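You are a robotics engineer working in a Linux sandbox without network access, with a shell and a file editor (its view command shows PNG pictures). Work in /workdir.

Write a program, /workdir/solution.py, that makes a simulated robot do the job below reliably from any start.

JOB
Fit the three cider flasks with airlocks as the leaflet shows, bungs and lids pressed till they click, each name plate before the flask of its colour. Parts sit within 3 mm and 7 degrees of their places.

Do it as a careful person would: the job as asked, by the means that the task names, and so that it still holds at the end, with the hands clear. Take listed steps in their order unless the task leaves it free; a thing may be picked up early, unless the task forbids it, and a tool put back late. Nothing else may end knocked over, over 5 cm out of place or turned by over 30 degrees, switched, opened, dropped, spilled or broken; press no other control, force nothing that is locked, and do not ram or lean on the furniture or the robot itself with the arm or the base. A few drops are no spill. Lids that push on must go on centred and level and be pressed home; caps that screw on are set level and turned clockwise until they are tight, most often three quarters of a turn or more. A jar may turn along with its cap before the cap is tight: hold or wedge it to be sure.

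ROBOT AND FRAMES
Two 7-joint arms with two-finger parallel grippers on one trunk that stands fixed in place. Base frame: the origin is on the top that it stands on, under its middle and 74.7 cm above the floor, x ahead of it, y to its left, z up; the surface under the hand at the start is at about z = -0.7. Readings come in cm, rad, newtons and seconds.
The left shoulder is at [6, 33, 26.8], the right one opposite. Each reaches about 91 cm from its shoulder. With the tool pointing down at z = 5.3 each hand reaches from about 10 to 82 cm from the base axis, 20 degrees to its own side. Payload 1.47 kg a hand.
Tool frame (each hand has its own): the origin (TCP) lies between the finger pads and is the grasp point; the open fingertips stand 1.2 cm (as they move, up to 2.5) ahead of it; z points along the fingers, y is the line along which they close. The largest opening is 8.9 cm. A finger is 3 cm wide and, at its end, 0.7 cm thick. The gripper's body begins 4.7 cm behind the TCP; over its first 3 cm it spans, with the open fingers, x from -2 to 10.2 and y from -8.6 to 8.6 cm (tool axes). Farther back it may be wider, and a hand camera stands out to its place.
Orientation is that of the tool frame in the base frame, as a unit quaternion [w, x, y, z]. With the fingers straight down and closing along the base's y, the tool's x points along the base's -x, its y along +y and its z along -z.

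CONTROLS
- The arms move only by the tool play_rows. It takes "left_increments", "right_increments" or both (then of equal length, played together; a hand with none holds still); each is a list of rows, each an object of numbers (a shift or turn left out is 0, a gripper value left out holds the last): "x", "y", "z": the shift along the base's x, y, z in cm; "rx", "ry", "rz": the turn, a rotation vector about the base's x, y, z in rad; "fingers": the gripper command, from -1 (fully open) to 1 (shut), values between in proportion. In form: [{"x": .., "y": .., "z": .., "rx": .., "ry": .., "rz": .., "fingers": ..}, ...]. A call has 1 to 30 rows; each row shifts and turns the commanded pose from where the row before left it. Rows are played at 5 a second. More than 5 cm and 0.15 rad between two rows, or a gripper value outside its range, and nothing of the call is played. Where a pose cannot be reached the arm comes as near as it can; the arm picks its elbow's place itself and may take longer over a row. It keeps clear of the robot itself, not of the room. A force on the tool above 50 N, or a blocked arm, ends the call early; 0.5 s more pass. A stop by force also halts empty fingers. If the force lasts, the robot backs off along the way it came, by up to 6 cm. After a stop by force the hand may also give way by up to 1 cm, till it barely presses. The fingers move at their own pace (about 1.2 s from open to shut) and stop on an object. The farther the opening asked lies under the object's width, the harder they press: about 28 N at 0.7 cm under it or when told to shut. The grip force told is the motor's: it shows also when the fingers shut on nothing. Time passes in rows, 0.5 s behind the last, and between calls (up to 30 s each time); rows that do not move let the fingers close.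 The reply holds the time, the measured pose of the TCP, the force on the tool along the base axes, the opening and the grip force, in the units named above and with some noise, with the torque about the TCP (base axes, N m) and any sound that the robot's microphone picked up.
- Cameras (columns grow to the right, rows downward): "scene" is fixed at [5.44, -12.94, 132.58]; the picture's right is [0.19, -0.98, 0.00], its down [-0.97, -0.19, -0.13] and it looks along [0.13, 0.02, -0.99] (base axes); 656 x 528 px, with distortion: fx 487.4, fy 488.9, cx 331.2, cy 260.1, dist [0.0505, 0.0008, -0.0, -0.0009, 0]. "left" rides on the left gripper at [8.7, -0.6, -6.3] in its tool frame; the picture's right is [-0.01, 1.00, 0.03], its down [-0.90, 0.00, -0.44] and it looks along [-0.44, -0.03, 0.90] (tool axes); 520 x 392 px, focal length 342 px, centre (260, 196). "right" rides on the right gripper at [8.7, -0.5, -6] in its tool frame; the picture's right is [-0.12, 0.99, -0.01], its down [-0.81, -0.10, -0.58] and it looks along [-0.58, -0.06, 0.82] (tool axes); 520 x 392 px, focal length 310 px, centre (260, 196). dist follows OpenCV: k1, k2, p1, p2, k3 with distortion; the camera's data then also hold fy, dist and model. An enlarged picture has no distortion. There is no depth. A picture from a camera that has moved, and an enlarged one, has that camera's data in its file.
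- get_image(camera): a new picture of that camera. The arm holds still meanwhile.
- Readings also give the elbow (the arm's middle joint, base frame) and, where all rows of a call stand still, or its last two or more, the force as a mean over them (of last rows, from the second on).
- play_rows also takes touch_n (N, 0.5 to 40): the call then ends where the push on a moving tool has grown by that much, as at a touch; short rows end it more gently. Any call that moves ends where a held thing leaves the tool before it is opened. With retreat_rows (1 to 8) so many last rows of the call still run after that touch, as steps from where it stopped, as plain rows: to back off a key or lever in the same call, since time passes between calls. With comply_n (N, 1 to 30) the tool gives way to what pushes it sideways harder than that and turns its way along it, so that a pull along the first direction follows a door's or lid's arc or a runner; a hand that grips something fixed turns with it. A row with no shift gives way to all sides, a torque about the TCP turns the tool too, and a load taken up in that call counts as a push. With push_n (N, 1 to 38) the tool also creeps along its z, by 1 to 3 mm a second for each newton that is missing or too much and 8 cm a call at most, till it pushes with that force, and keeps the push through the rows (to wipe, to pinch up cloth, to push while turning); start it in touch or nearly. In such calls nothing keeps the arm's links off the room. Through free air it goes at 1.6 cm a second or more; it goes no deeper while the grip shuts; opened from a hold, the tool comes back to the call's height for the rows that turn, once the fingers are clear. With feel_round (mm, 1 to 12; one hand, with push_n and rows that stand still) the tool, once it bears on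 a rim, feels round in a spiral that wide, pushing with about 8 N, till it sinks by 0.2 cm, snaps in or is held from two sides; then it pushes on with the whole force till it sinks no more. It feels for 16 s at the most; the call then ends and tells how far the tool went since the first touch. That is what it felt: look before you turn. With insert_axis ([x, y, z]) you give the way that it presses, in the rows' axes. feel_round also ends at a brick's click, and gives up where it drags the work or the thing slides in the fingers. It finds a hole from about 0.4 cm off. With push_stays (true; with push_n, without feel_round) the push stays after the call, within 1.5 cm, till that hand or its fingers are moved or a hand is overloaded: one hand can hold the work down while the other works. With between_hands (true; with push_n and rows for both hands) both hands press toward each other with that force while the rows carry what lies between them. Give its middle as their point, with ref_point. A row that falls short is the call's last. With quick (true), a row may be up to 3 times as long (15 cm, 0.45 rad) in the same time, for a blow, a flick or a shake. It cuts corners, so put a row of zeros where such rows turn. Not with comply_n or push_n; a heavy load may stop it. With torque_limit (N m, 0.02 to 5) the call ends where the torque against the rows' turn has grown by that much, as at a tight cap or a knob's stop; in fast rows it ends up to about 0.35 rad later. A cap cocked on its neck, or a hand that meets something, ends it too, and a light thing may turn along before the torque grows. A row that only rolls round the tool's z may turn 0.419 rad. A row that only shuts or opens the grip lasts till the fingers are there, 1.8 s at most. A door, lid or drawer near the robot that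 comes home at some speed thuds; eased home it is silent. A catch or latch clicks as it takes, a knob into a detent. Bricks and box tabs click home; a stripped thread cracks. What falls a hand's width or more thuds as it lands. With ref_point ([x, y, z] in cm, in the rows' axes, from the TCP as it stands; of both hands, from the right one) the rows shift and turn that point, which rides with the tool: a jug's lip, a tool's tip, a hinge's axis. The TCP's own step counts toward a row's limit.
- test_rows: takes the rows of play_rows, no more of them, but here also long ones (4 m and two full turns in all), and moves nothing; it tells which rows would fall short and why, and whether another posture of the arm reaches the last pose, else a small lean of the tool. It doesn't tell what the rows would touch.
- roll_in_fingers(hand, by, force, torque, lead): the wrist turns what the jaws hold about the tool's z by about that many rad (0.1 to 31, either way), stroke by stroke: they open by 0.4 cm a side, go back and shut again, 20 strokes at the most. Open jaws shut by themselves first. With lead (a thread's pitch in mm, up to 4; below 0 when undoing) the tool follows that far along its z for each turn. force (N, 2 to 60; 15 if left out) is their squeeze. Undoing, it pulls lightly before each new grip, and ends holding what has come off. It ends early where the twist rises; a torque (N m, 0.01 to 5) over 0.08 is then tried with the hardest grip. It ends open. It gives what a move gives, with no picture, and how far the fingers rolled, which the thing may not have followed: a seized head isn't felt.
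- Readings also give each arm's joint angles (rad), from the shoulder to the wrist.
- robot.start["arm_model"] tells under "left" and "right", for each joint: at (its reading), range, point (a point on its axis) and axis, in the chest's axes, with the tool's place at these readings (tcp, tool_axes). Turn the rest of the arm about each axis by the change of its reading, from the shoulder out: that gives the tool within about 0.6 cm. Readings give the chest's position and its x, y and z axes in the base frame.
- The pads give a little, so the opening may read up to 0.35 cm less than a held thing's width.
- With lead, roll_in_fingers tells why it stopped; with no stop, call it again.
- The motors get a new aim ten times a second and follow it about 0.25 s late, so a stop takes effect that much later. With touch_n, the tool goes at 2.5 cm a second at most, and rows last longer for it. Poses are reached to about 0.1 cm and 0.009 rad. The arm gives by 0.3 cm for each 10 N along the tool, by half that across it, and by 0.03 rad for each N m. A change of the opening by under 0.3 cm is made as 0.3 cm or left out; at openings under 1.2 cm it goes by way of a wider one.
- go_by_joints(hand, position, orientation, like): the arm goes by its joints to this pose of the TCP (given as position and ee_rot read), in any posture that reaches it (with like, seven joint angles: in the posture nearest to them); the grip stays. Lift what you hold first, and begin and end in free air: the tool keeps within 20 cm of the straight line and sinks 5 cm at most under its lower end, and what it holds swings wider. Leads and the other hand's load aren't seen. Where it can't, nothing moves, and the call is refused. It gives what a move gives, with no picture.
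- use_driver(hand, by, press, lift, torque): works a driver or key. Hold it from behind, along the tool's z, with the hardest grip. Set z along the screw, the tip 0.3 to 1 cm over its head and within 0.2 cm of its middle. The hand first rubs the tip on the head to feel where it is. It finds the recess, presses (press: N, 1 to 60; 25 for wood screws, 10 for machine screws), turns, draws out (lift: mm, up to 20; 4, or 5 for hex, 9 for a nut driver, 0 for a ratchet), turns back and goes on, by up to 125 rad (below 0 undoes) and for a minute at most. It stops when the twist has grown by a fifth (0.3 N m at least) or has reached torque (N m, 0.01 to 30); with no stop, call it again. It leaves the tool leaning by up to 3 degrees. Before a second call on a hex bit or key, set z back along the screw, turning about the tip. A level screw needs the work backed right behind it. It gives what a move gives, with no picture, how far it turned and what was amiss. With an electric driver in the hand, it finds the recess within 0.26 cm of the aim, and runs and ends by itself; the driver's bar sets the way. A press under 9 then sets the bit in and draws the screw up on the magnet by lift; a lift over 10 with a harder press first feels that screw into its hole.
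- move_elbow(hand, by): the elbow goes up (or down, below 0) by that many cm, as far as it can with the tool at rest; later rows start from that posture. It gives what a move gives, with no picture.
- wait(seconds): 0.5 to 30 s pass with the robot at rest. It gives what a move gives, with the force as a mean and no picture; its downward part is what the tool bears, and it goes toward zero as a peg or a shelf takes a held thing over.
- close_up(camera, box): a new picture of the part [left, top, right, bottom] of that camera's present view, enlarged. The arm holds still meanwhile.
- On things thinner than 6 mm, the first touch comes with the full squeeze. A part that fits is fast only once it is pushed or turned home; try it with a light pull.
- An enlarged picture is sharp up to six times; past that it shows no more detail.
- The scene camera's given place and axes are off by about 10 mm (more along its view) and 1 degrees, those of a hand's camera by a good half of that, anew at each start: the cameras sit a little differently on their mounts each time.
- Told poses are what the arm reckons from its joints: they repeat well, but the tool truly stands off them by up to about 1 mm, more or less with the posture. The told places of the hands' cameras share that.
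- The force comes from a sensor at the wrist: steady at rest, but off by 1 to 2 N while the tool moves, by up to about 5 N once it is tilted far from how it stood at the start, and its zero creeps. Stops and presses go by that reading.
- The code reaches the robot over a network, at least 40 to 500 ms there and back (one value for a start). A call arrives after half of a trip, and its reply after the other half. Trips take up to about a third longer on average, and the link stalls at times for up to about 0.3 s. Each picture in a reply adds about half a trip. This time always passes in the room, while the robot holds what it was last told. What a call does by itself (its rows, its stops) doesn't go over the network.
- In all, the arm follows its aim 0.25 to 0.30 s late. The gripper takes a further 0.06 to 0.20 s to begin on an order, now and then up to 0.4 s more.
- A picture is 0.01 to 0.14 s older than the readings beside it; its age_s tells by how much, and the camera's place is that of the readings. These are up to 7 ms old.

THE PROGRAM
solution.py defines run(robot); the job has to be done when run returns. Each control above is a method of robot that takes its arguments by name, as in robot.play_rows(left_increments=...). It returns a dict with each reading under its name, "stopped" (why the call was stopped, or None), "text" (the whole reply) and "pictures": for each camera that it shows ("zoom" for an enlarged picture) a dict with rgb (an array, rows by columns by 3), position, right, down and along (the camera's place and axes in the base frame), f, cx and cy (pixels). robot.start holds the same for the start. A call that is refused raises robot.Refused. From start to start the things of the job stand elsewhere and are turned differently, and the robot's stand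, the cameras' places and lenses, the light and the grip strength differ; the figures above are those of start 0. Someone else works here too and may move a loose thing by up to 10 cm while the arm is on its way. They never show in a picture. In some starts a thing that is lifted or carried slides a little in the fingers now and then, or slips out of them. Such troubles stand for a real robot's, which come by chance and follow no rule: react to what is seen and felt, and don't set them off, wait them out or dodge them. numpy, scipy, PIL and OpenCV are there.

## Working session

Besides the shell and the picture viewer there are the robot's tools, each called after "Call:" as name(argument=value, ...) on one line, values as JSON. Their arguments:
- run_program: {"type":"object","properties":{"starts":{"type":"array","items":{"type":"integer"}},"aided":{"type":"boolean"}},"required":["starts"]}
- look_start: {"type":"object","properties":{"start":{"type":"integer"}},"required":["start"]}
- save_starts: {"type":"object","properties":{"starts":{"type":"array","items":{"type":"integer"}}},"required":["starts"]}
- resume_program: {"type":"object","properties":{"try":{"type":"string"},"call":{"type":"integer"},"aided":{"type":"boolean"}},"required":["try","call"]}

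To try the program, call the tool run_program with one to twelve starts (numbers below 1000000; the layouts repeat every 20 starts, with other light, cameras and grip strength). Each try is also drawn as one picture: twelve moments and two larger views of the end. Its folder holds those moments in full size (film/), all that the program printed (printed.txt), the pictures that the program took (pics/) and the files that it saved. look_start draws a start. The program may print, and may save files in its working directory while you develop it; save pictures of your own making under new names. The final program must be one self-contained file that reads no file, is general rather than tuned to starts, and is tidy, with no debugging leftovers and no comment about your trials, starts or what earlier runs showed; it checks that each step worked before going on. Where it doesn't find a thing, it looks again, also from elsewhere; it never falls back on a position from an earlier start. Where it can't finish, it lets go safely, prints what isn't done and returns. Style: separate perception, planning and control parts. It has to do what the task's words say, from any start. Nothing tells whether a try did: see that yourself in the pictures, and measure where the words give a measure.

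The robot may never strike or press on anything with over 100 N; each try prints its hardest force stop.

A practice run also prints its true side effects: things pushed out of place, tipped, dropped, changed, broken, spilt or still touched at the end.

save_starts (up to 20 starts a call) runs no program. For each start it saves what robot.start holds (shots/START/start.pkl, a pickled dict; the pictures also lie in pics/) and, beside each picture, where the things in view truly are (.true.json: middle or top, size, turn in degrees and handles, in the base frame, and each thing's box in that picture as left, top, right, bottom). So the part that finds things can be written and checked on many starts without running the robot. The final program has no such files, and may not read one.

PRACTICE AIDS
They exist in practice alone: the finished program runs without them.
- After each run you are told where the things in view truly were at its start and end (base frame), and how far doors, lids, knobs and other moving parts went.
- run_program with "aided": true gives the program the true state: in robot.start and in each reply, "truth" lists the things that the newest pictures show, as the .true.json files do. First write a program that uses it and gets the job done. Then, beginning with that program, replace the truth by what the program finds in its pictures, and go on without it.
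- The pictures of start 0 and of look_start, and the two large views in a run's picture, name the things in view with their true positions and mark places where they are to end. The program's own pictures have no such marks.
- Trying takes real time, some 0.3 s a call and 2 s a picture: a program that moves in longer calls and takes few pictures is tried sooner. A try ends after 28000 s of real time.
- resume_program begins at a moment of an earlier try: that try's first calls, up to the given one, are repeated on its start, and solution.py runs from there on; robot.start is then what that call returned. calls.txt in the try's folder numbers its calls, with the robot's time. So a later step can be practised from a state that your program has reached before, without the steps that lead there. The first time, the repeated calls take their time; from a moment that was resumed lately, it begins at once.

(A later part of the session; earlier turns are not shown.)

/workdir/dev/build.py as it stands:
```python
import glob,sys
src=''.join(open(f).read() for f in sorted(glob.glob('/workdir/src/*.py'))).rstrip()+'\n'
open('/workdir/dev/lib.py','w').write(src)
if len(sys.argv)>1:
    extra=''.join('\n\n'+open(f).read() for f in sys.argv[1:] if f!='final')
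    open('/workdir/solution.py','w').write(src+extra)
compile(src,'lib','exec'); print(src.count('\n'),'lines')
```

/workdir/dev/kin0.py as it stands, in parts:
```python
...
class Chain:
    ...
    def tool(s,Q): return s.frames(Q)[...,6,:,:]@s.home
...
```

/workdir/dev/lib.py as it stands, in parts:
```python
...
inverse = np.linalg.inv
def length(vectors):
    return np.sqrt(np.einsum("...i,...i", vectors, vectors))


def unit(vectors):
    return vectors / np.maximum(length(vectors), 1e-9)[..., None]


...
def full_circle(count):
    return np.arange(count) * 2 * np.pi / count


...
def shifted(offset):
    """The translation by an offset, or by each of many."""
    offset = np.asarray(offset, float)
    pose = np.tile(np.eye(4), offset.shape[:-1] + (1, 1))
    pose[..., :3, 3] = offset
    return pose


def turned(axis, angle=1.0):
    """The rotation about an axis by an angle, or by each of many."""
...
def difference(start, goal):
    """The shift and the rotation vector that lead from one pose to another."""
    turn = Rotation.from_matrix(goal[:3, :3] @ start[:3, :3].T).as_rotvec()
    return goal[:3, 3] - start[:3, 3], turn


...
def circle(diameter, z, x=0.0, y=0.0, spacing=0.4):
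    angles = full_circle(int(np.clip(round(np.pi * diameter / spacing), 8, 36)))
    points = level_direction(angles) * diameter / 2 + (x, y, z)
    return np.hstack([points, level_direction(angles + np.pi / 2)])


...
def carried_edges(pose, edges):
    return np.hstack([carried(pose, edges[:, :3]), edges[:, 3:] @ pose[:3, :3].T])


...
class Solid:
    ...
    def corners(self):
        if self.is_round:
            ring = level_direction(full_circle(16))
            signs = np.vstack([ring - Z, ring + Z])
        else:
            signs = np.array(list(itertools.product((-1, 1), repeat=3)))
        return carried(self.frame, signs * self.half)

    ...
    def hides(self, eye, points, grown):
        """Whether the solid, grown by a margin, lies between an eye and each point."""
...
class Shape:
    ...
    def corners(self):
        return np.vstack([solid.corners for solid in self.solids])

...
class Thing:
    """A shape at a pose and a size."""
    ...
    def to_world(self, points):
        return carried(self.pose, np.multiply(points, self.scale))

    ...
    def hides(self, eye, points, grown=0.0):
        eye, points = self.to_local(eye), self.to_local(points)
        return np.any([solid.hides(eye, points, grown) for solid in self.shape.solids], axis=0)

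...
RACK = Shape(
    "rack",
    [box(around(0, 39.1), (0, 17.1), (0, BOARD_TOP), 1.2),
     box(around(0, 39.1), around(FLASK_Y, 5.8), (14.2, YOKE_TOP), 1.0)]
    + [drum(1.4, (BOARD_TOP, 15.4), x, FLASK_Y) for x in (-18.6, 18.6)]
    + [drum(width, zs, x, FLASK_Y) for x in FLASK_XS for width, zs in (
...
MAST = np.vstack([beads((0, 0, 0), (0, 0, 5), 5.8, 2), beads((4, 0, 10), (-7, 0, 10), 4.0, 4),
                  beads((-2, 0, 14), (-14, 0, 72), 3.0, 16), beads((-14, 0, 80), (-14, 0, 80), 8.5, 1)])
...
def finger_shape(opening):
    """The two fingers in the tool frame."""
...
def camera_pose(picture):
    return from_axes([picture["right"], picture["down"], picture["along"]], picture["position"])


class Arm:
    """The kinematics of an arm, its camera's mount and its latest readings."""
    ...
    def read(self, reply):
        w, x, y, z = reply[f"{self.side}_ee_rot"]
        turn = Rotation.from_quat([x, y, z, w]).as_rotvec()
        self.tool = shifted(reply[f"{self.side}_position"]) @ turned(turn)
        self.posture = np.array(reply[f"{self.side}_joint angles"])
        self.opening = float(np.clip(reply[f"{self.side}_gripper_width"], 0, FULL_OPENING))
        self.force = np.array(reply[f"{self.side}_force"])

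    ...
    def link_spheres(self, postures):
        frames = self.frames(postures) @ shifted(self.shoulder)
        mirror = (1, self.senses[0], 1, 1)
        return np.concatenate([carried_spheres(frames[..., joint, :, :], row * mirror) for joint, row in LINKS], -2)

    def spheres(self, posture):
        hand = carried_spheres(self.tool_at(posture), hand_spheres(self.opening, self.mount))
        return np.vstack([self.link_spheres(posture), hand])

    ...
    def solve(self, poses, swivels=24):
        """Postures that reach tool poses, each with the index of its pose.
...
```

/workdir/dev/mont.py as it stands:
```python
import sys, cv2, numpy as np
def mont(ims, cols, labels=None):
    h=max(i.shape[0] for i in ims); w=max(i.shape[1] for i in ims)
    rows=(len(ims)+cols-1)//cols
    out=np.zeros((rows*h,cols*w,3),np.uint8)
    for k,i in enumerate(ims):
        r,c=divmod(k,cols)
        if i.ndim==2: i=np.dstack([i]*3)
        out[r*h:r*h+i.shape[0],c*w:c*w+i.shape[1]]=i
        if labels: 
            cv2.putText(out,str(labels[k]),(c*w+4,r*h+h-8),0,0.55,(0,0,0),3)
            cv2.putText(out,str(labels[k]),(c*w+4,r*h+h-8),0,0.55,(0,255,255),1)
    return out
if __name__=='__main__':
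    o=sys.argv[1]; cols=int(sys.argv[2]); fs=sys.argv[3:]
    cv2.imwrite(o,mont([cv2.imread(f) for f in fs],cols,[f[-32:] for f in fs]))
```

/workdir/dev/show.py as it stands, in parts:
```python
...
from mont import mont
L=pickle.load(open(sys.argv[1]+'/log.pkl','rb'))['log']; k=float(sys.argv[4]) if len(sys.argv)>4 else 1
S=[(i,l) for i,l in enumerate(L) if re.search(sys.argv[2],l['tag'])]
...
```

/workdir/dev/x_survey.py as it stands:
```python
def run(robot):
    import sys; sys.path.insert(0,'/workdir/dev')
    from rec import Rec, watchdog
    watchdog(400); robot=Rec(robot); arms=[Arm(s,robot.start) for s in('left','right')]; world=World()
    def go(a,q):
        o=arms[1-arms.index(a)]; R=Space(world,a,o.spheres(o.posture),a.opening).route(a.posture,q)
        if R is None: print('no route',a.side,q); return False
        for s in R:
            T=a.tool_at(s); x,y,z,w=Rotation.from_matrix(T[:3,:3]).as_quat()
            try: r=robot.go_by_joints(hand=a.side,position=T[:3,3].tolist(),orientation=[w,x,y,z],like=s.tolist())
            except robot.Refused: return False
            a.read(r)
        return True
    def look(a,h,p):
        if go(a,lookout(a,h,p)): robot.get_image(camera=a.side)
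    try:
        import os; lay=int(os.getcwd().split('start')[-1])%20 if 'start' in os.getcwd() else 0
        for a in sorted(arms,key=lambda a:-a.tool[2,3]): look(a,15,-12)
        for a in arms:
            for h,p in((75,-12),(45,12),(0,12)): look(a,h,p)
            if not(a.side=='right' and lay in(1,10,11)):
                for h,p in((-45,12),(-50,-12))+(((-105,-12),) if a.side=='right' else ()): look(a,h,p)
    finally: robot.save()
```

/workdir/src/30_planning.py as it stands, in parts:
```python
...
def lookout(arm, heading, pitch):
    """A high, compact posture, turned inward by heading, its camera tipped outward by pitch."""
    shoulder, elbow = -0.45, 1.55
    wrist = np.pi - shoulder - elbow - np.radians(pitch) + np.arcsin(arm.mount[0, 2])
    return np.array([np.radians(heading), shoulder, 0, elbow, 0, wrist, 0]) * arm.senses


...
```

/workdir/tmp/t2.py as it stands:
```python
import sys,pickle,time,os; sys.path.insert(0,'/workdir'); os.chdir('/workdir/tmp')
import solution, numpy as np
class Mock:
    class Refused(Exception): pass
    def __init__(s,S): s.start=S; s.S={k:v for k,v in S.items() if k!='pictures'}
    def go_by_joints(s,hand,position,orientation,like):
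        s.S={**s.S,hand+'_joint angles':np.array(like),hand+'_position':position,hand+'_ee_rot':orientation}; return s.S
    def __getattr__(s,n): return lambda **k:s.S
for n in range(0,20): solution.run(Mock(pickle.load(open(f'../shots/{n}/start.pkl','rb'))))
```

View /workdir/tmp/a.jpg

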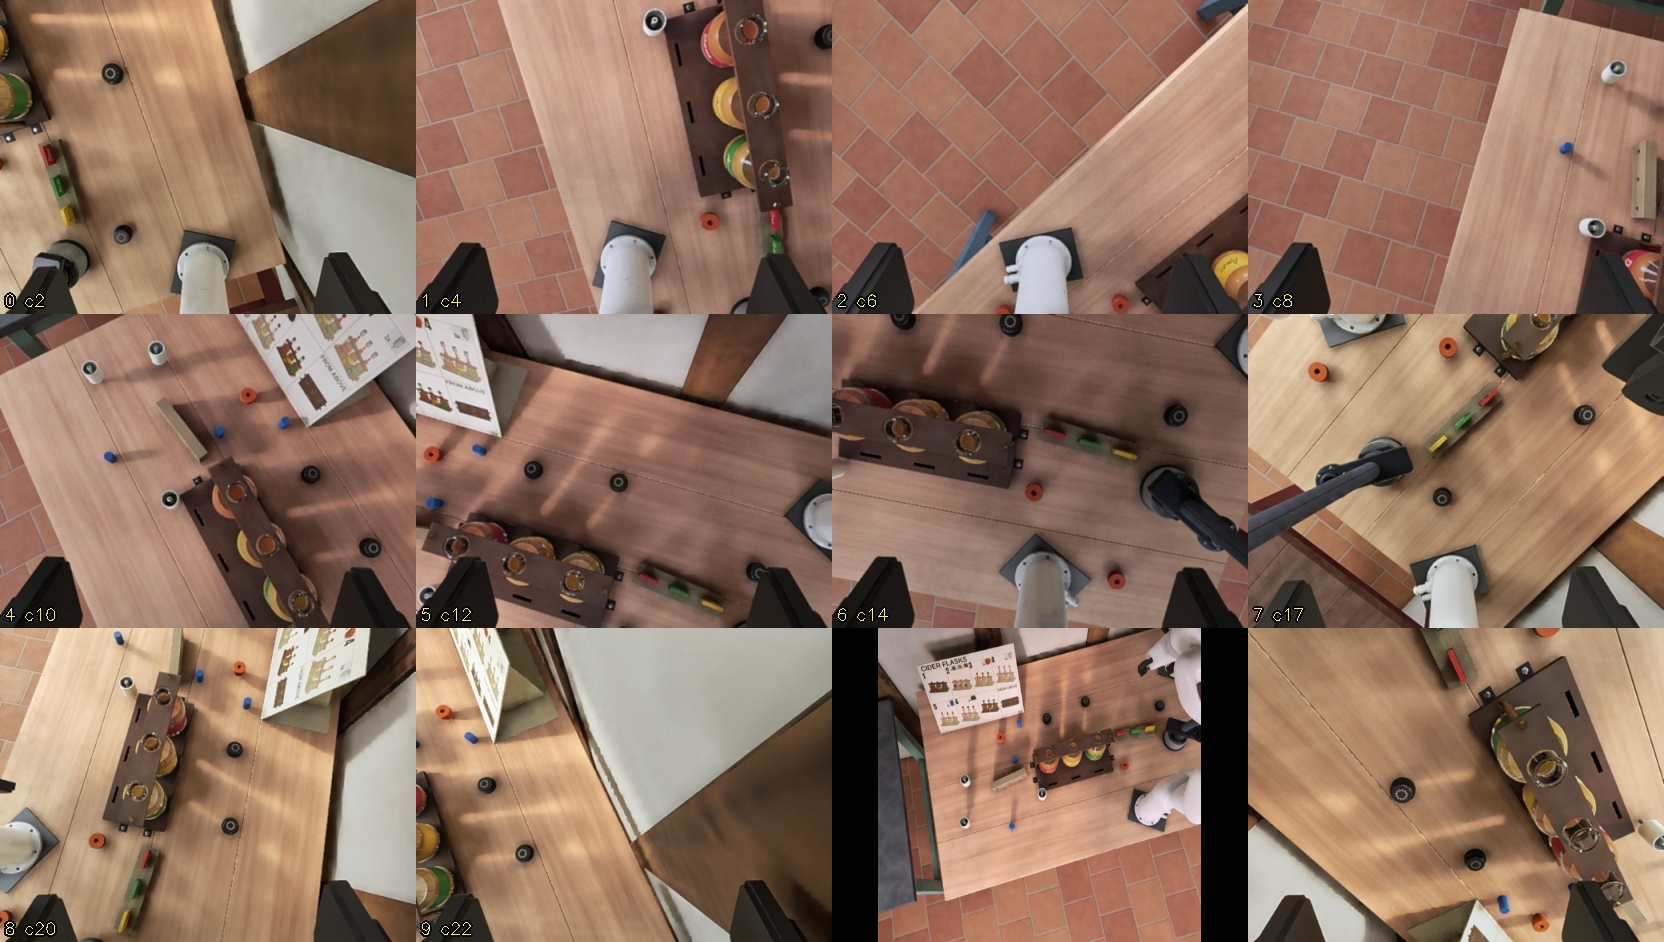

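```bash
cd /workdir
python - <<'E'
s=open('src/30_planning.py').read()
s=s.replace("shoulder, elbow = -0.45, 1.55","shoulder, elbow = -0.3, 1.3").replace("0, wrist, 0]) * arm.senses","0, wrist, 0])")
open('src/30_planning.py','w').write(s)
s=open('dev/x_survey.py').read()
i=s.index("        for a in sorted"); j=s.index("    finally")
s=s[:i]+"""        own=lambda a:np.degrees(np.arctan2(*(a.tool[:3,3]-a.shoulder)[1::-1]))*a.senses[0]
        for a in sorted(arms,key=lambda a:-a.tool[2,3]): look(a,min(30,own(a)),-12)
        for h,p in((75,-12),(40,12),(-45,-12),(-5,12)): look(arms[0],h,p)
        for h,p in((75,-12),(40,12))+(((-5,12),(-50,12),(-35,-12),(-95,-12)) if lay not in(1,10,11) else ()): look(arms[1],h,p)
"""+s[j:]
open('dev/x_survey.py','w').write(s)
E
python dev/build.py dev/x_survey.py; timeout 300 python tmp/t2.py | sort | uniq -c
```

```text
601 lines
     14   # calls 24 pics 0 sim 0 robot wall 0 own 0
      6   # calls 25 pics 0 sim 0 robot wall 0 own 0
```

```bash
cd /workdir; cat > src/20_perception.py <<'E'
# ======================================================================================
# Perception: pictures, and fitting the edges of a model to them
# ======================================================================================

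EDGE_CONTRAST = 0.08  # the relative change of colour at which an edge counts half
EDGE_NOISE = 1.5  # px


def ramp(values, zero, one):
    return np.clip((values - zero) / (one - zero), 0, 1)


def sampled(image, pixels):
    """An image's values at a two-dimensional array of pixel positions."""
    return cv2.remap(image, pixels.astype(np.float32), None, cv2.INTER_LINEAR, borderMode=cv2.BORDER_REPLICATE)


def tints_of(rgb):
    """Redness, yellowness and brightness on a logarithmic scale, along the last axis."""
    red, green, blue = np.moveaxis(np.log(rgb + np.float32(8)), -1, 0)
    return np.stack([red - green, green - blue, (red + green + blue) / 3], axis=-1)


class View:
    """A picture from a hand's camera, with the robot as it stood at that moment."""

    def __init__(self, picture, arm, robot_spheres):
        self.rgb = np.asarray(picture["rgb"], np.float32)
        self.size = self.rgb.shape[1::-1]
        self.focal, self.centre = picture["f"], np.array([picture["cx"], picture["cy"]]) - 0.5
        self.arm, self.told_pose = arm, camera_pose(picture)
        self.tool = self.told_pose @ inverse(arm.mount)
        self.fingers = Thing(finger_shape(arm.opening), self.tool)
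        self.robot_mask = np.zeros(self.rgb.shape[:2], np.uint8)
        for *centre, radius in robot_spheres:
            self.paint(self.robot_mask, centre + (radius + 1.0) * BALL)

    @property
    def pose(self):
        return self.told_pose @ self.arm.mount_error

    @property
    def eye(self):
        return self.pose[:3, 3]

    def project(self, points):
        pose = self.pose
        local = (points - pose[:3, 3]) @ pose[:3, :3]
        return self.centre + self.focal * local[..., :2] / np.maximum(local[..., 2:], 0.5)

    def paint(self, mask, corners):
        if ((corners - self.eye) @ self.pose[:3, 2]).max() > 2:
            cv2.fillConvexPoly(mask, cv2.convexHull(np.int32(self.project(corners) * 8)), 1, shift=3)

    def silhouette(self, things, grown=0):
        mask = np.zeros_like(self.robot_mask)
        for thing in things:
            for solid in thing.shape.solids:
                self.paint(mask, thing.to_world(solid.corners))
        return cv2.dilate(mask, np.ones((2 * grown + 1,) * 2, np.uint8)) > 0

    def uncovered(self, things):
        """The pixels that show neither the robot nor any of the things."""
        return ~(self.silhouette([self.fingers], 6) | self.silhouette(things, 2) | (self.robot_mask > 0))

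    def shows(self, points, screens=()):
        """Whether each point is in the picture, and behind neither an arm nor one of the screens."""
        eye, pixels = self.eye, self.project(points)
        shown = np.all((pixels > 3) & (pixels < np.subtract(self.size, 4)), axis=1)
        shown[shown] = self.robot_mask[tuple(pixels[shown].round().astype(int).T[::-1])] == 0
        rays = unit(points - eye)
        for screen in screens:
            near = shown & (length(np.cross(rays, screen.middle - eye)) < screen.radius + 0.2)
            if near.any():
                shown[near] = ~screen.hides(eye, points[near], 0.1)
        return shown

    @property
    def tints(self):
        return tints_of(cv2.GaussianBlur(self.rgb, (0, 0), 0.8))

    def seen_from_above(self, image, frame, cells, pitch):
        """An image of this view laid out on a grid in the xy plane of a frame; rows run along y."""
        lens = np.array([[self.focal, 0, self.centre[0]], [0, self.focal, self.centre[1]], [0, 0, 1]])
        to_pixels = lens @ (inverse(self.pose) @ frame)[:3, [0, 1, 3]] * (pitch, pitch, 1)
        return cv2.warpPerspective(np.float32(image), to_pixels, cells, flags=cv2.INTER_LINEAR | cv2.WARP_INVERSE_MAP)


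BALL = unit(np.array([step for step in itertools.product((-1, 0, 1), repeat=3) if any(step)], float))


def freedom(shifts=(), turns=(), growth=0.0):
    """The ways in which a thing may be off: rows of shift, turn and growth, each as large as is usual."""
    rows = [[*shift, 0, 0, 0, 0] for shift in shifts] + [[0, 0, 0, *turn, 0] for turn in turns]
    rows = np.array(rows + [[0, 0, 0, 0, 0, 0, growth]])
    return rows[rows.any(axis=1)]


def sliding(shift, turn=0.0, rise=0.0, growth=0.0):
    """The freedom of a thing that stands on something level."""
    return freedom([shift * X, shift * Y, rise * Z], [turn * Z], growth)


def varied(thing, change):
    middle = thing.middle
    pose = shifted(middle + change[:3]) @ turned(change[3:6]) @ shifted(-middle) @ thing.pose
    return replace(thing, pose=pose, scale=thing.scale * np.exp(change[6]))


class Trace:
    """The edges of a thing that a view shows, and the picture's edges across each of them."""

    def __init__(self, thing, view, screens, reach):
        points, tangents = thing.edges(view.eye)
        screens = [screen for screen in (*screens, view.fingers) if screen.shape is not thing.shape
                   or length(screen.middle - thing.middle) > 0.5 * thing.radius]
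        shown = view.shows(points, screens)
        self.share_shown = shown.sum() / max(len(shown), 1)
        points, tangents = points[shown], tangents[shown]
        pixels = view.project(points)
        along = unit(view.project(points + 0.01 * tangents) - pixels)
        across = along[:, ::-1] * (1, -1)
        rates = np.einsum("nij,nj->ni", view.project(points[:, None] + 0.01 * np.eye(3)) - pixels[:, None], across) / 0.01
        growth = np.einsum("ni,ni->n", points - thing.pose[:3, 3], rates)
        self.thing_rates = np.column_stack([rates, np.cross(points - thing.middle, rates), growth])
        axes = view.pose[:3, :3]
        self.camera_rates = -np.hstack([rates @ axes, np.cross(points - view.eye, rates) @ axes])
        self.strengths = self.offsets = np.zeros((0, 2 * reach + 1), np.float32)
        if len(points):
            self.find_edges(view.rgb, pixels, along, across, reach)

    def find_edges(self, rgb, pixels, along, across, reach):
        steps = np.arange(-reach - 2, reach + 3)
        lines = pixels[:, None] + steps[:, None] * across[:, None]
        before, on, after = (sampled(rgb, lines + side * along[:, None]) for side in (-1, 0, 1))
        colours = (before + on + after) / 3
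        slopes = length(colours[:, 2:] - colours[:, :-2])
        left, middle, right = slopes[:, :-2], slopes[:, 1:-1], slopes[:, 2:]
        peaks = (middle > left) & (middle >= right)
        contrast = np.maximum(middle - length(after - before)[:, 2:-2], 0) / (length(colours[:, 2:-2]) + 40)
        self.strengths = peaks * contrast / (contrast + EDGE_CONTRAST)
        self.offsets = steps[2:-2] + peaks * (right - left) / np.maximum(2 * (2 * middle - left - right), 1e-6)

    def matches(self, width):
        """For each sample, the offset of the best edge within about width px and how good it is."""
        merits = self.strengths * np.exp(-0.5 * (self.offsets / width) ** 2)
        best = np.arange(len(merits)), merits.argmax(axis=1)
        return self.offsets[best], merits[best]


def search(thing, views, screens, free, finest=1.0):
    """The variation of a thing that puts most of its edges on edges of the pictures."""
    zoom = max(view.focal / length(thing.middle - view.eye) for view in views)
    sway = zoom * (length(free[:, :3]) + 0.6 * thing.radius * length(free[:, 3:])).max()
    reach = int(np.clip(3 * sway, 5, 90))
    traces = [Trace(thing, view, screens, reach) for view in views]
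    strengths = np.vstack([trace.strengths for trace in traces])
    if len(strengths) < 8:
        return thing
    rates = np.float32(np.vstack([trace.thing_rates for trace in traces]) @ free.T)
    stride = 1 + len(rates) // 300
    strengths, rates = np.pad(strengths[::stride], ((0, 0), (1, 1))), rates[::stride]
    chance, count = np.random.default_rng(0), 20 * len(free) ** 2
    guesses, spread = np.zeros((1, len(free))), 1.3
    for _ in range(5):
        fresh = np.resize(guesses, (count, len(free))) + spread * chance.normal(size=(count, len(free)))
        guesses, spread = np.vstack([guesses, fresh]), spread * 0.5
        width = max(finest, 0.4 * sway * spread)
        evidence = cv2.dilate(strengths, np.ones((1, 2 * int(0.7 * width) + 1), np.uint8))
        evidence = cv2.GaussianBlur(evidence, (2 * int(2 * width) + 1, 1), 0.7 * width)
        evidence[:, [0, -1]] = 0
        columns = np.clip(np.float32(guesses) @ rates.T + reach + 1.5, 0, 2 * reach + 2).astype(np.int32)
        scores = evidence[np.arange(len(rates)), columns].mean(axis=1) * (1 - 0.01 * length(guesses) ** 2)
        guesses = guesses[np.argsort(-scores)[:count // 16]]
    return varied(thing, guesses[0] @ free)


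def settle(thing, views, screens, free, widths=(2.5, 1.5, 1.2)):
    """Draws a thing that is nearly right onto the edges of the pictures, by least squares."""
    for width in widths:
        traces = [Trace(thing, view, screens, int(3 * width)) for view in views]
        offsets, merits = np.hstack([trace.matches(width) for trace in traces])
        rates = np.vstack([trace.thing_rates for trace in traces]) @ free.T
        weighted = rates.T * merits / EDGE_NOISE ** 2
        thing = varied(thing, np.linalg.solve(weighted @ rates + np.eye(len(free)), weighted @ offsets) @ free)
    return thing


def fit(thing, views, screens, free):
    return settle(search(thing, views, screens, free), views, screens, free)


def support(thing, views, screens, width=1.2):
    """How well the pictures show the thing's edges where it is thought to be, from 0 to 1."""
    merits = np.concatenate([Trace(thing, view, screens, int(3 * width)).matches(width)[1] for view in views])
    return merits.sum() / (len(merits) + 10)


def align_camera_with_fingers(arm, views):
    """Takes out most of a camera's mounting error by finding its own fingers in its pictures."""
    errors = []
    for view in views:
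        free = freedom(0.5 * np.eye(3))
        errors.append(view.pose[:3, :3].T @ (view.fingers.middle - fit(view.fingers, [view], (), free).middle))
    arm.mount_error = arm.mount_error @ shifted(np.median(errors, axis=0))


def calibrate(landmarks, views, screens, widths):
    """Corrects the cameras' mounts together with landmarks, which are pairs of a thing and its freedom."""
    arms = list({view.arm: None for view in views})
    usual = np.array([0.5, 0.5, 0.5, 0.01, 0.01, 0.01])
    starts = np.cumsum([6 * len(arms)] + [len(free) for _, free in landmarks])
    for width in widths:
        normal, pull = np.eye(starts[-1]), np.zeros(starts[-1])
        pull[:starts[0]] = -np.concatenate([np.concatenate(difference(np.eye(4), arm.mount_error)) / usual for arm in arms])
        for view in views:
            for (thing, free), start in zip([*landmarks, (view.fingers, freedom())], starts):
                trace = Trace(thing, view, screens, int(3 * width))
                offsets, merits = trace.matches(width)
                rates = np.hstack([trace.camera_rates * usual, trace.thing_rates @ free.T])
                columns = np.r_[6 * arms.index(view.arm) + np.arange(6), start + np.arange(len(free))]
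                weighted = rates.T * merits / EDGE_NOISE ** 2
                normal[np.ix_(columns, columns)] += weighted @ rates
                pull[columns] += weighted @ offsets
        change = np.linalg.solve(normal, pull)
        for arm, step in zip(arms, change[:starts[0]].reshape(-1, 6) * usual):
            arm.mount_error = arm.mount_error @ shifted(step[:3]) @ turned(step[3:])
        for (thing, free), start in zip(landmarks, starts):
            better = varied(thing, change[start:start + len(free)] @ free)
            thing.pose, thing.scale = better.pose, better.scale


E
cat > src/25_finding.py <<'E'
# ======================================================================================
# Perception: finding the things on the table
# ======================================================================================

MAP_CORNER = np.array([-40.0, -120.0, 0.0])
MAP_SIZE = np.array([170, 240])


@dataclass
class World:
    """What is known of the table and the things on it."""

    rack: Thing = None
    furniture: dict = field(default_factory=dict)
    loose: list = field(default_factory=list)
    fitted: dict = field(default_factory=dict)

    @property
    def table(self):
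        return self.rack.pose[2, 3] if self.rack else -0.5

    def things(self, but=()):
        known = [self.rack, *self.furniture.values(), *self.loose, *self.fitted.values()]
        return [thing for thing in known if thing and thing not in but]


def mean_of_views(layers, weights):
    """A weighted mean that fades where no view has any weight."""
    return sum(layer * weight for layer, weight in zip(layers, weights)) / (sum(weights) + np.float32(0.3))


def peaks_of(scores, count, apart):
    """Rows and columns of the highest cells that have no higher one near them."""
    tops = np.argwhere((scores >= cv2.dilate(scores, np.ones((apart, apart), np.uint8))) & (scores > 0))
    return tops[np.argsort(-scores[tuple(tops.T)])[:count]]


def edge_map(views, masks, height):
    """The edges that the views agree on at a height, as the cosine and sine of twice their direction."""
    frame, fine, layers, weights = shifted(MAP_CORNER + (-0.25, -0.25, height)), tuple(2 * MAP_SIZE), [], []
    for view, mask in zip(views, masks):
        plan = view.seen_from_above(cv2.GaussianBlur(view.rgb, (0, 0), 1.0), frame, fine, 0.5)
        dx, dy = (cv2.Sobel(plan, -1, *order) / (4 * length(plan) + 160)[..., None] for order in ((1, 0), (0, 1)))
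        doubled = np.stack([(dy * dy - dx * dx).sum(axis=2), -2 * (dx * dy).sum(axis=2)], axis=-1)
        doubled /= (length(doubled) + (2 * EDGE_CONTRAST) ** 2)[..., None]
        weight = cv2.erode(view.seen_from_above(mask, frame, fine, 0.5), np.ones((5, 5), np.uint8))
        layers.append(cv2.resize(doubled, tuple(MAP_SIZE), interpolation=cv2.INTER_AREA))
        weights.append(cv2.resize(weight, tuple(MAP_SIZE), interpolation=cv2.INTER_AREA)[..., None])
    edges = mean_of_views(layers, weights)
    return cv2.GaussianBlur(edges, (0, 0), 0.9) - cv2.GaussianBlur(edges, (0, 0), 3.0)


def outline_matches(model, views, screens, count):
    """Copies of a thing that stands at the origin, put where its level edges agree best with the views."""
    points, tangents = model.edges(model.middle + (0, -20, 300))
    level = np.abs(tangents[:, 2]) < 0.1
    edges = np.hstack([points, tangents])[level]
    masks, tiers = [view.uncovered(screens) for view in views], np.round(edges[:, 2] / 1.2)
    maps = {tier: edge_map(views, masks, edges[tiers == tier, 2].mean()) for tier in np.unique(tiers)}
    half, spins, scores = int(length(points[:, :2]).max()) + 2, turned(Z, full_circle(72)), []
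    for spin in spins:
        x, y, _, dx, dy, _ = carried_edges(spin, edges).T
        cells = np.round([y, x]).astype(int) + half
        scores.append(np.zeros(MAP_SIZE[::-1], np.float32))
        for (tier, agreed), (channel, wanted) in itertools.product(maps.items(), enumerate([dx * dx - dy * dy, 2 * dx * dy])):
            kernel = np.zeros((2 * half + 1,) * 2, np.float32)
            np.add.at(kernel, tuple(cells), wanted * (tiers == tier))
            scores[-1] += cv2.filter2D(agreed[..., channel], -1, kernel, borderType=cv2.BORDER_CONSTANT)
    best_spins = np.argmax(scores, axis=0)
    return [replace(model, pose=shifted(MAP_CORNER + (column, row, 0)) @ spins[best_spins[row, column]] @ model.pose)
            for row, column in peaks_of(np.max(scores, axis=0), count, 7)]


def find_by_outline(models, views, screens, free, width):
    """The best fit of any of the models anywhere on the table, and its support."""
    guesses = [guess for model in models for guess in outline_matches(model, views, screens, 6)]
    fits = [settle(search(guess, views, screens, free, width), views, screens, free, (1.5 * width, width))
            for guess in guesses]
    return max(((thing, support(thing, views, screens, width)) for thing in fits),
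               key=lambda pair: pair[1], default=(None, 0.0))


def resting(shape, scale, attitude, table):
    """A thing that lies on the table in an attitude, with its middle over the origin."""
    thing = Thing(shape, attitude, scale)
    return replace(thing, pose=shifted((*-thing.middle[:2], table - thing.corners[:, 2].min())) @ attitude)


E
cat > dev/off.py <<'E'
import sys,pickle,time,glob,re; sys.path.insert(0,'/workdir/dev')
from lib import *
import lib
from mont import mont
np.set_printoptions(suppress=True,precision=2,linewidth=170)
def load(run,sel=None):
    L=pickle.load(open(run+'/log.pkl','rb')); A={s:Arm(s,L['start']) for s in('left','right')}; V=[]; T={}
    for i,l in enumerate(L['log']):
        if sel is not None and i not in sel: continue
        for a in A.values(): a.read(l['state'])
        a=A[l['cam']]; o=A['left' if l['cam']=='right' else 'right']
        v=View(l['pic'],a,np.vstack([MAST,a.link_spheres(a.posture),o.spheres(o.posture)])); v.tag=l['tag']; v.truth=l.get('truth'); v.state=l['state']; V.append(v)
        for t in l.get('truth') or []: T[t['name'],tuple(np.round(t['centre'][:2]))]=t
    return A,V,list(T.values())
def draw(v,things,screens=(),k=1,mask=False):
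    im=cv2.resize(v.rgb[...,::-1].astype(np.uint8),None,fx=k,fy=k,interpolation=cv2.INTER_CUBIC if k>1 else cv2.INTER_AREA)
    if mask: cv2.drawContours(im,cv2.findContours(cv2.resize(v.robot_mask,None,fx=k,fy=k),1,1)[0],-1,(255,255,0),1)
    for t in things:
        if t is None: continue
        if not any(s.spacing for s in t.shape.solids): P=t.to_world(np.linspace((-100,0,0),(100,0,0),200))
        else: P,_=t.edges(v.eye)
        P=P[v.shows(P,[s for s in screens if s is not t])]
        for u in (v.project(P)+.5)*k-.5: cv2.circle(im,tuple(np.int32(u*16).tolist()),12 if k>1 else 8,(255,0,255),-1,cv2.LINE_AA,4)
    return im
def crop(v,t,things,size=200,screens=()):
    c=v.project(t.middle); r=max(12,1.35*t.radius*v.focal/length(t.middle-v.eye)); k=size/2/r
    M=np.array([[k,0,size/2-k*c[0]],[0,k,size/2-k*c[1]]]); im=cv2.warpAffine(v.rgb[...,::-1].astype(np.uint8),M,(size,size),flags=cv2.INTER_CUBIC)
    for t in things:
        P,_=t.edges(v.eye); P=P[v.shows(P,[s for s in (*screens,v.fingers) if s.shape is not t.shape])]
        for u in v.project(P)@M[:,:2].T+M[:,2]: cv2.circle(im,tuple(np.int32(u*16).tolist()),10,(255,0,255),-1,cv2.LINE_AA,4)
    return im
def err(a): s,t=difference(np.eye(4),a.mount_error); return np.r_[s,np.degrees(t)]
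def yaw(t): return np.degrees(np.arctan2(t.pose[1,0],t.pose[0,0]))
def save(ims,cols,labels=None,f='a'): cv2.imwrite(f'/workdir/tmp/{f}.jpg',mont(ims,cols,labels))
E
python dev/build.py; cat > tmp/t.py <<'E'
import sys; sys.path.insert(0,'/workdir/dev')
from off import *
ims=[]
for run,sel in(('runs/010_start41',range(9)),('runs/010_start42',None),('runs/010_start54',None),('runs/009_start18',range(6))):
    A,V,T=load(run,sel); t=time.time()
    for a in A.values():
        W=[v for v in V if v.arm is a]
        if W: align_camera_with_fingers(a,W[:3]); print(err(a))
    t1=time.time(); fr=sliding(1.2,0.05,0.3,0.04)
    r,s=find_by_outline([resting(RACK,1,np.eye(4),-.5)],V,(),fr,3.0); t2=time.time()
    print(run,r.pose[:3,3],yaw(r),r.scale,s,t1-t,t2-t1)
    calibrate([(r,fr)],V,(),(4,3,2,1.5,1.2,1.2)); print(r.pose[:3,3],yaw(r),r.scale,support(r,V,()),[err(a) for a in A.values()],time.time()-t2)
    W=sorted(V,key=lambda v:-Trace(r,v,(),3).share_shown)
    ims+=[draw(v,[r,v.fingers],k=1.5,mask=True) for v in W[:1]]
save(ims,2)
E
timeout 300 python tmp/t.py
```

```text
901 lines
[-0.16  0.19 -0.11  0.    0.    0.  ]
[0.17 0.04 0.19 0.   0.   0.  ]
runs/010_start41 [41.33 31.33 -1.14] -149.82347129731463 0.9800362273757891 0.5580288244920217 0.035045623779296875 2.256582021713257
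[41.29 31.65 -1.44] -149.2551762077905 0.9566907099014522 0.5451002950611673 [array([-0.2 ,  0.11,  0.01, -0.63, -0.29, -0.28]), array([ 0.14,  0.18,  0.11,  0.88,  0.09, -0.19])] 0.17547297477722168
[-0.61 -0.05  0.59  0.    0.    0.  ]
[ 0.24 -0.75  0.16  0.    0.    0.  ]
runs/010_start42 [ 15.42 -29.53  -0.78] -86.07776088100871 1.0304747233236435 0.5482228902404677 0.03474593162536621 2.6912999153137207
[ 15.76 -29.66  -1.6 ] -86.24927560947759 1.022529604043811 0.45132242851744236 [array([-0.48,  0.03,  0.5 ,  0.73, -0.46,  0.29]), array([ 0.25, -0.76,  0.19,  0.17, -0.08,  0.09])] 0.2714829444885254
[0.36 0.27 0.21 0.   0.   0.  ]
[0.3  0.12 0.34 0.   0.   0.  ]
runs/010_start54 [74.58 82.17 -1.33] 94.38880124734042 1.0386563406957134 0.3528119876982177 0.04047703742980957 2.7112958431243896
[75.49 81.9  -1.93] 93.13072935884593 1.0454666270511201 0.22228976249056964 [array([0.4 , 0.33, 0.26, 0.11, 0.15, 0.71]), array([ 0.23,  0.04,  0.37, -0.4 ,  0.38,  0.11])] 0.23251056671142578
[ 0.04 -0.21 -0.3   0.    0.    0.  ]
runs/009_start18 [ 26.98 -24.12  -1.04] -81.83539499694876 0.9994122395581239 0.674379281184847 0.018013715744018555 1.9929001331329346
[ 26.93 -24.1   -0.61] -82.13619799199235 0.9894365783905505 0.5267564878340455 [array([0., 0., 0., 0., 0., 0.]), array([ 0.07, -0.27, -0.27, -0.39, -0.02,  0.31])] 0.12575459480285645
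```

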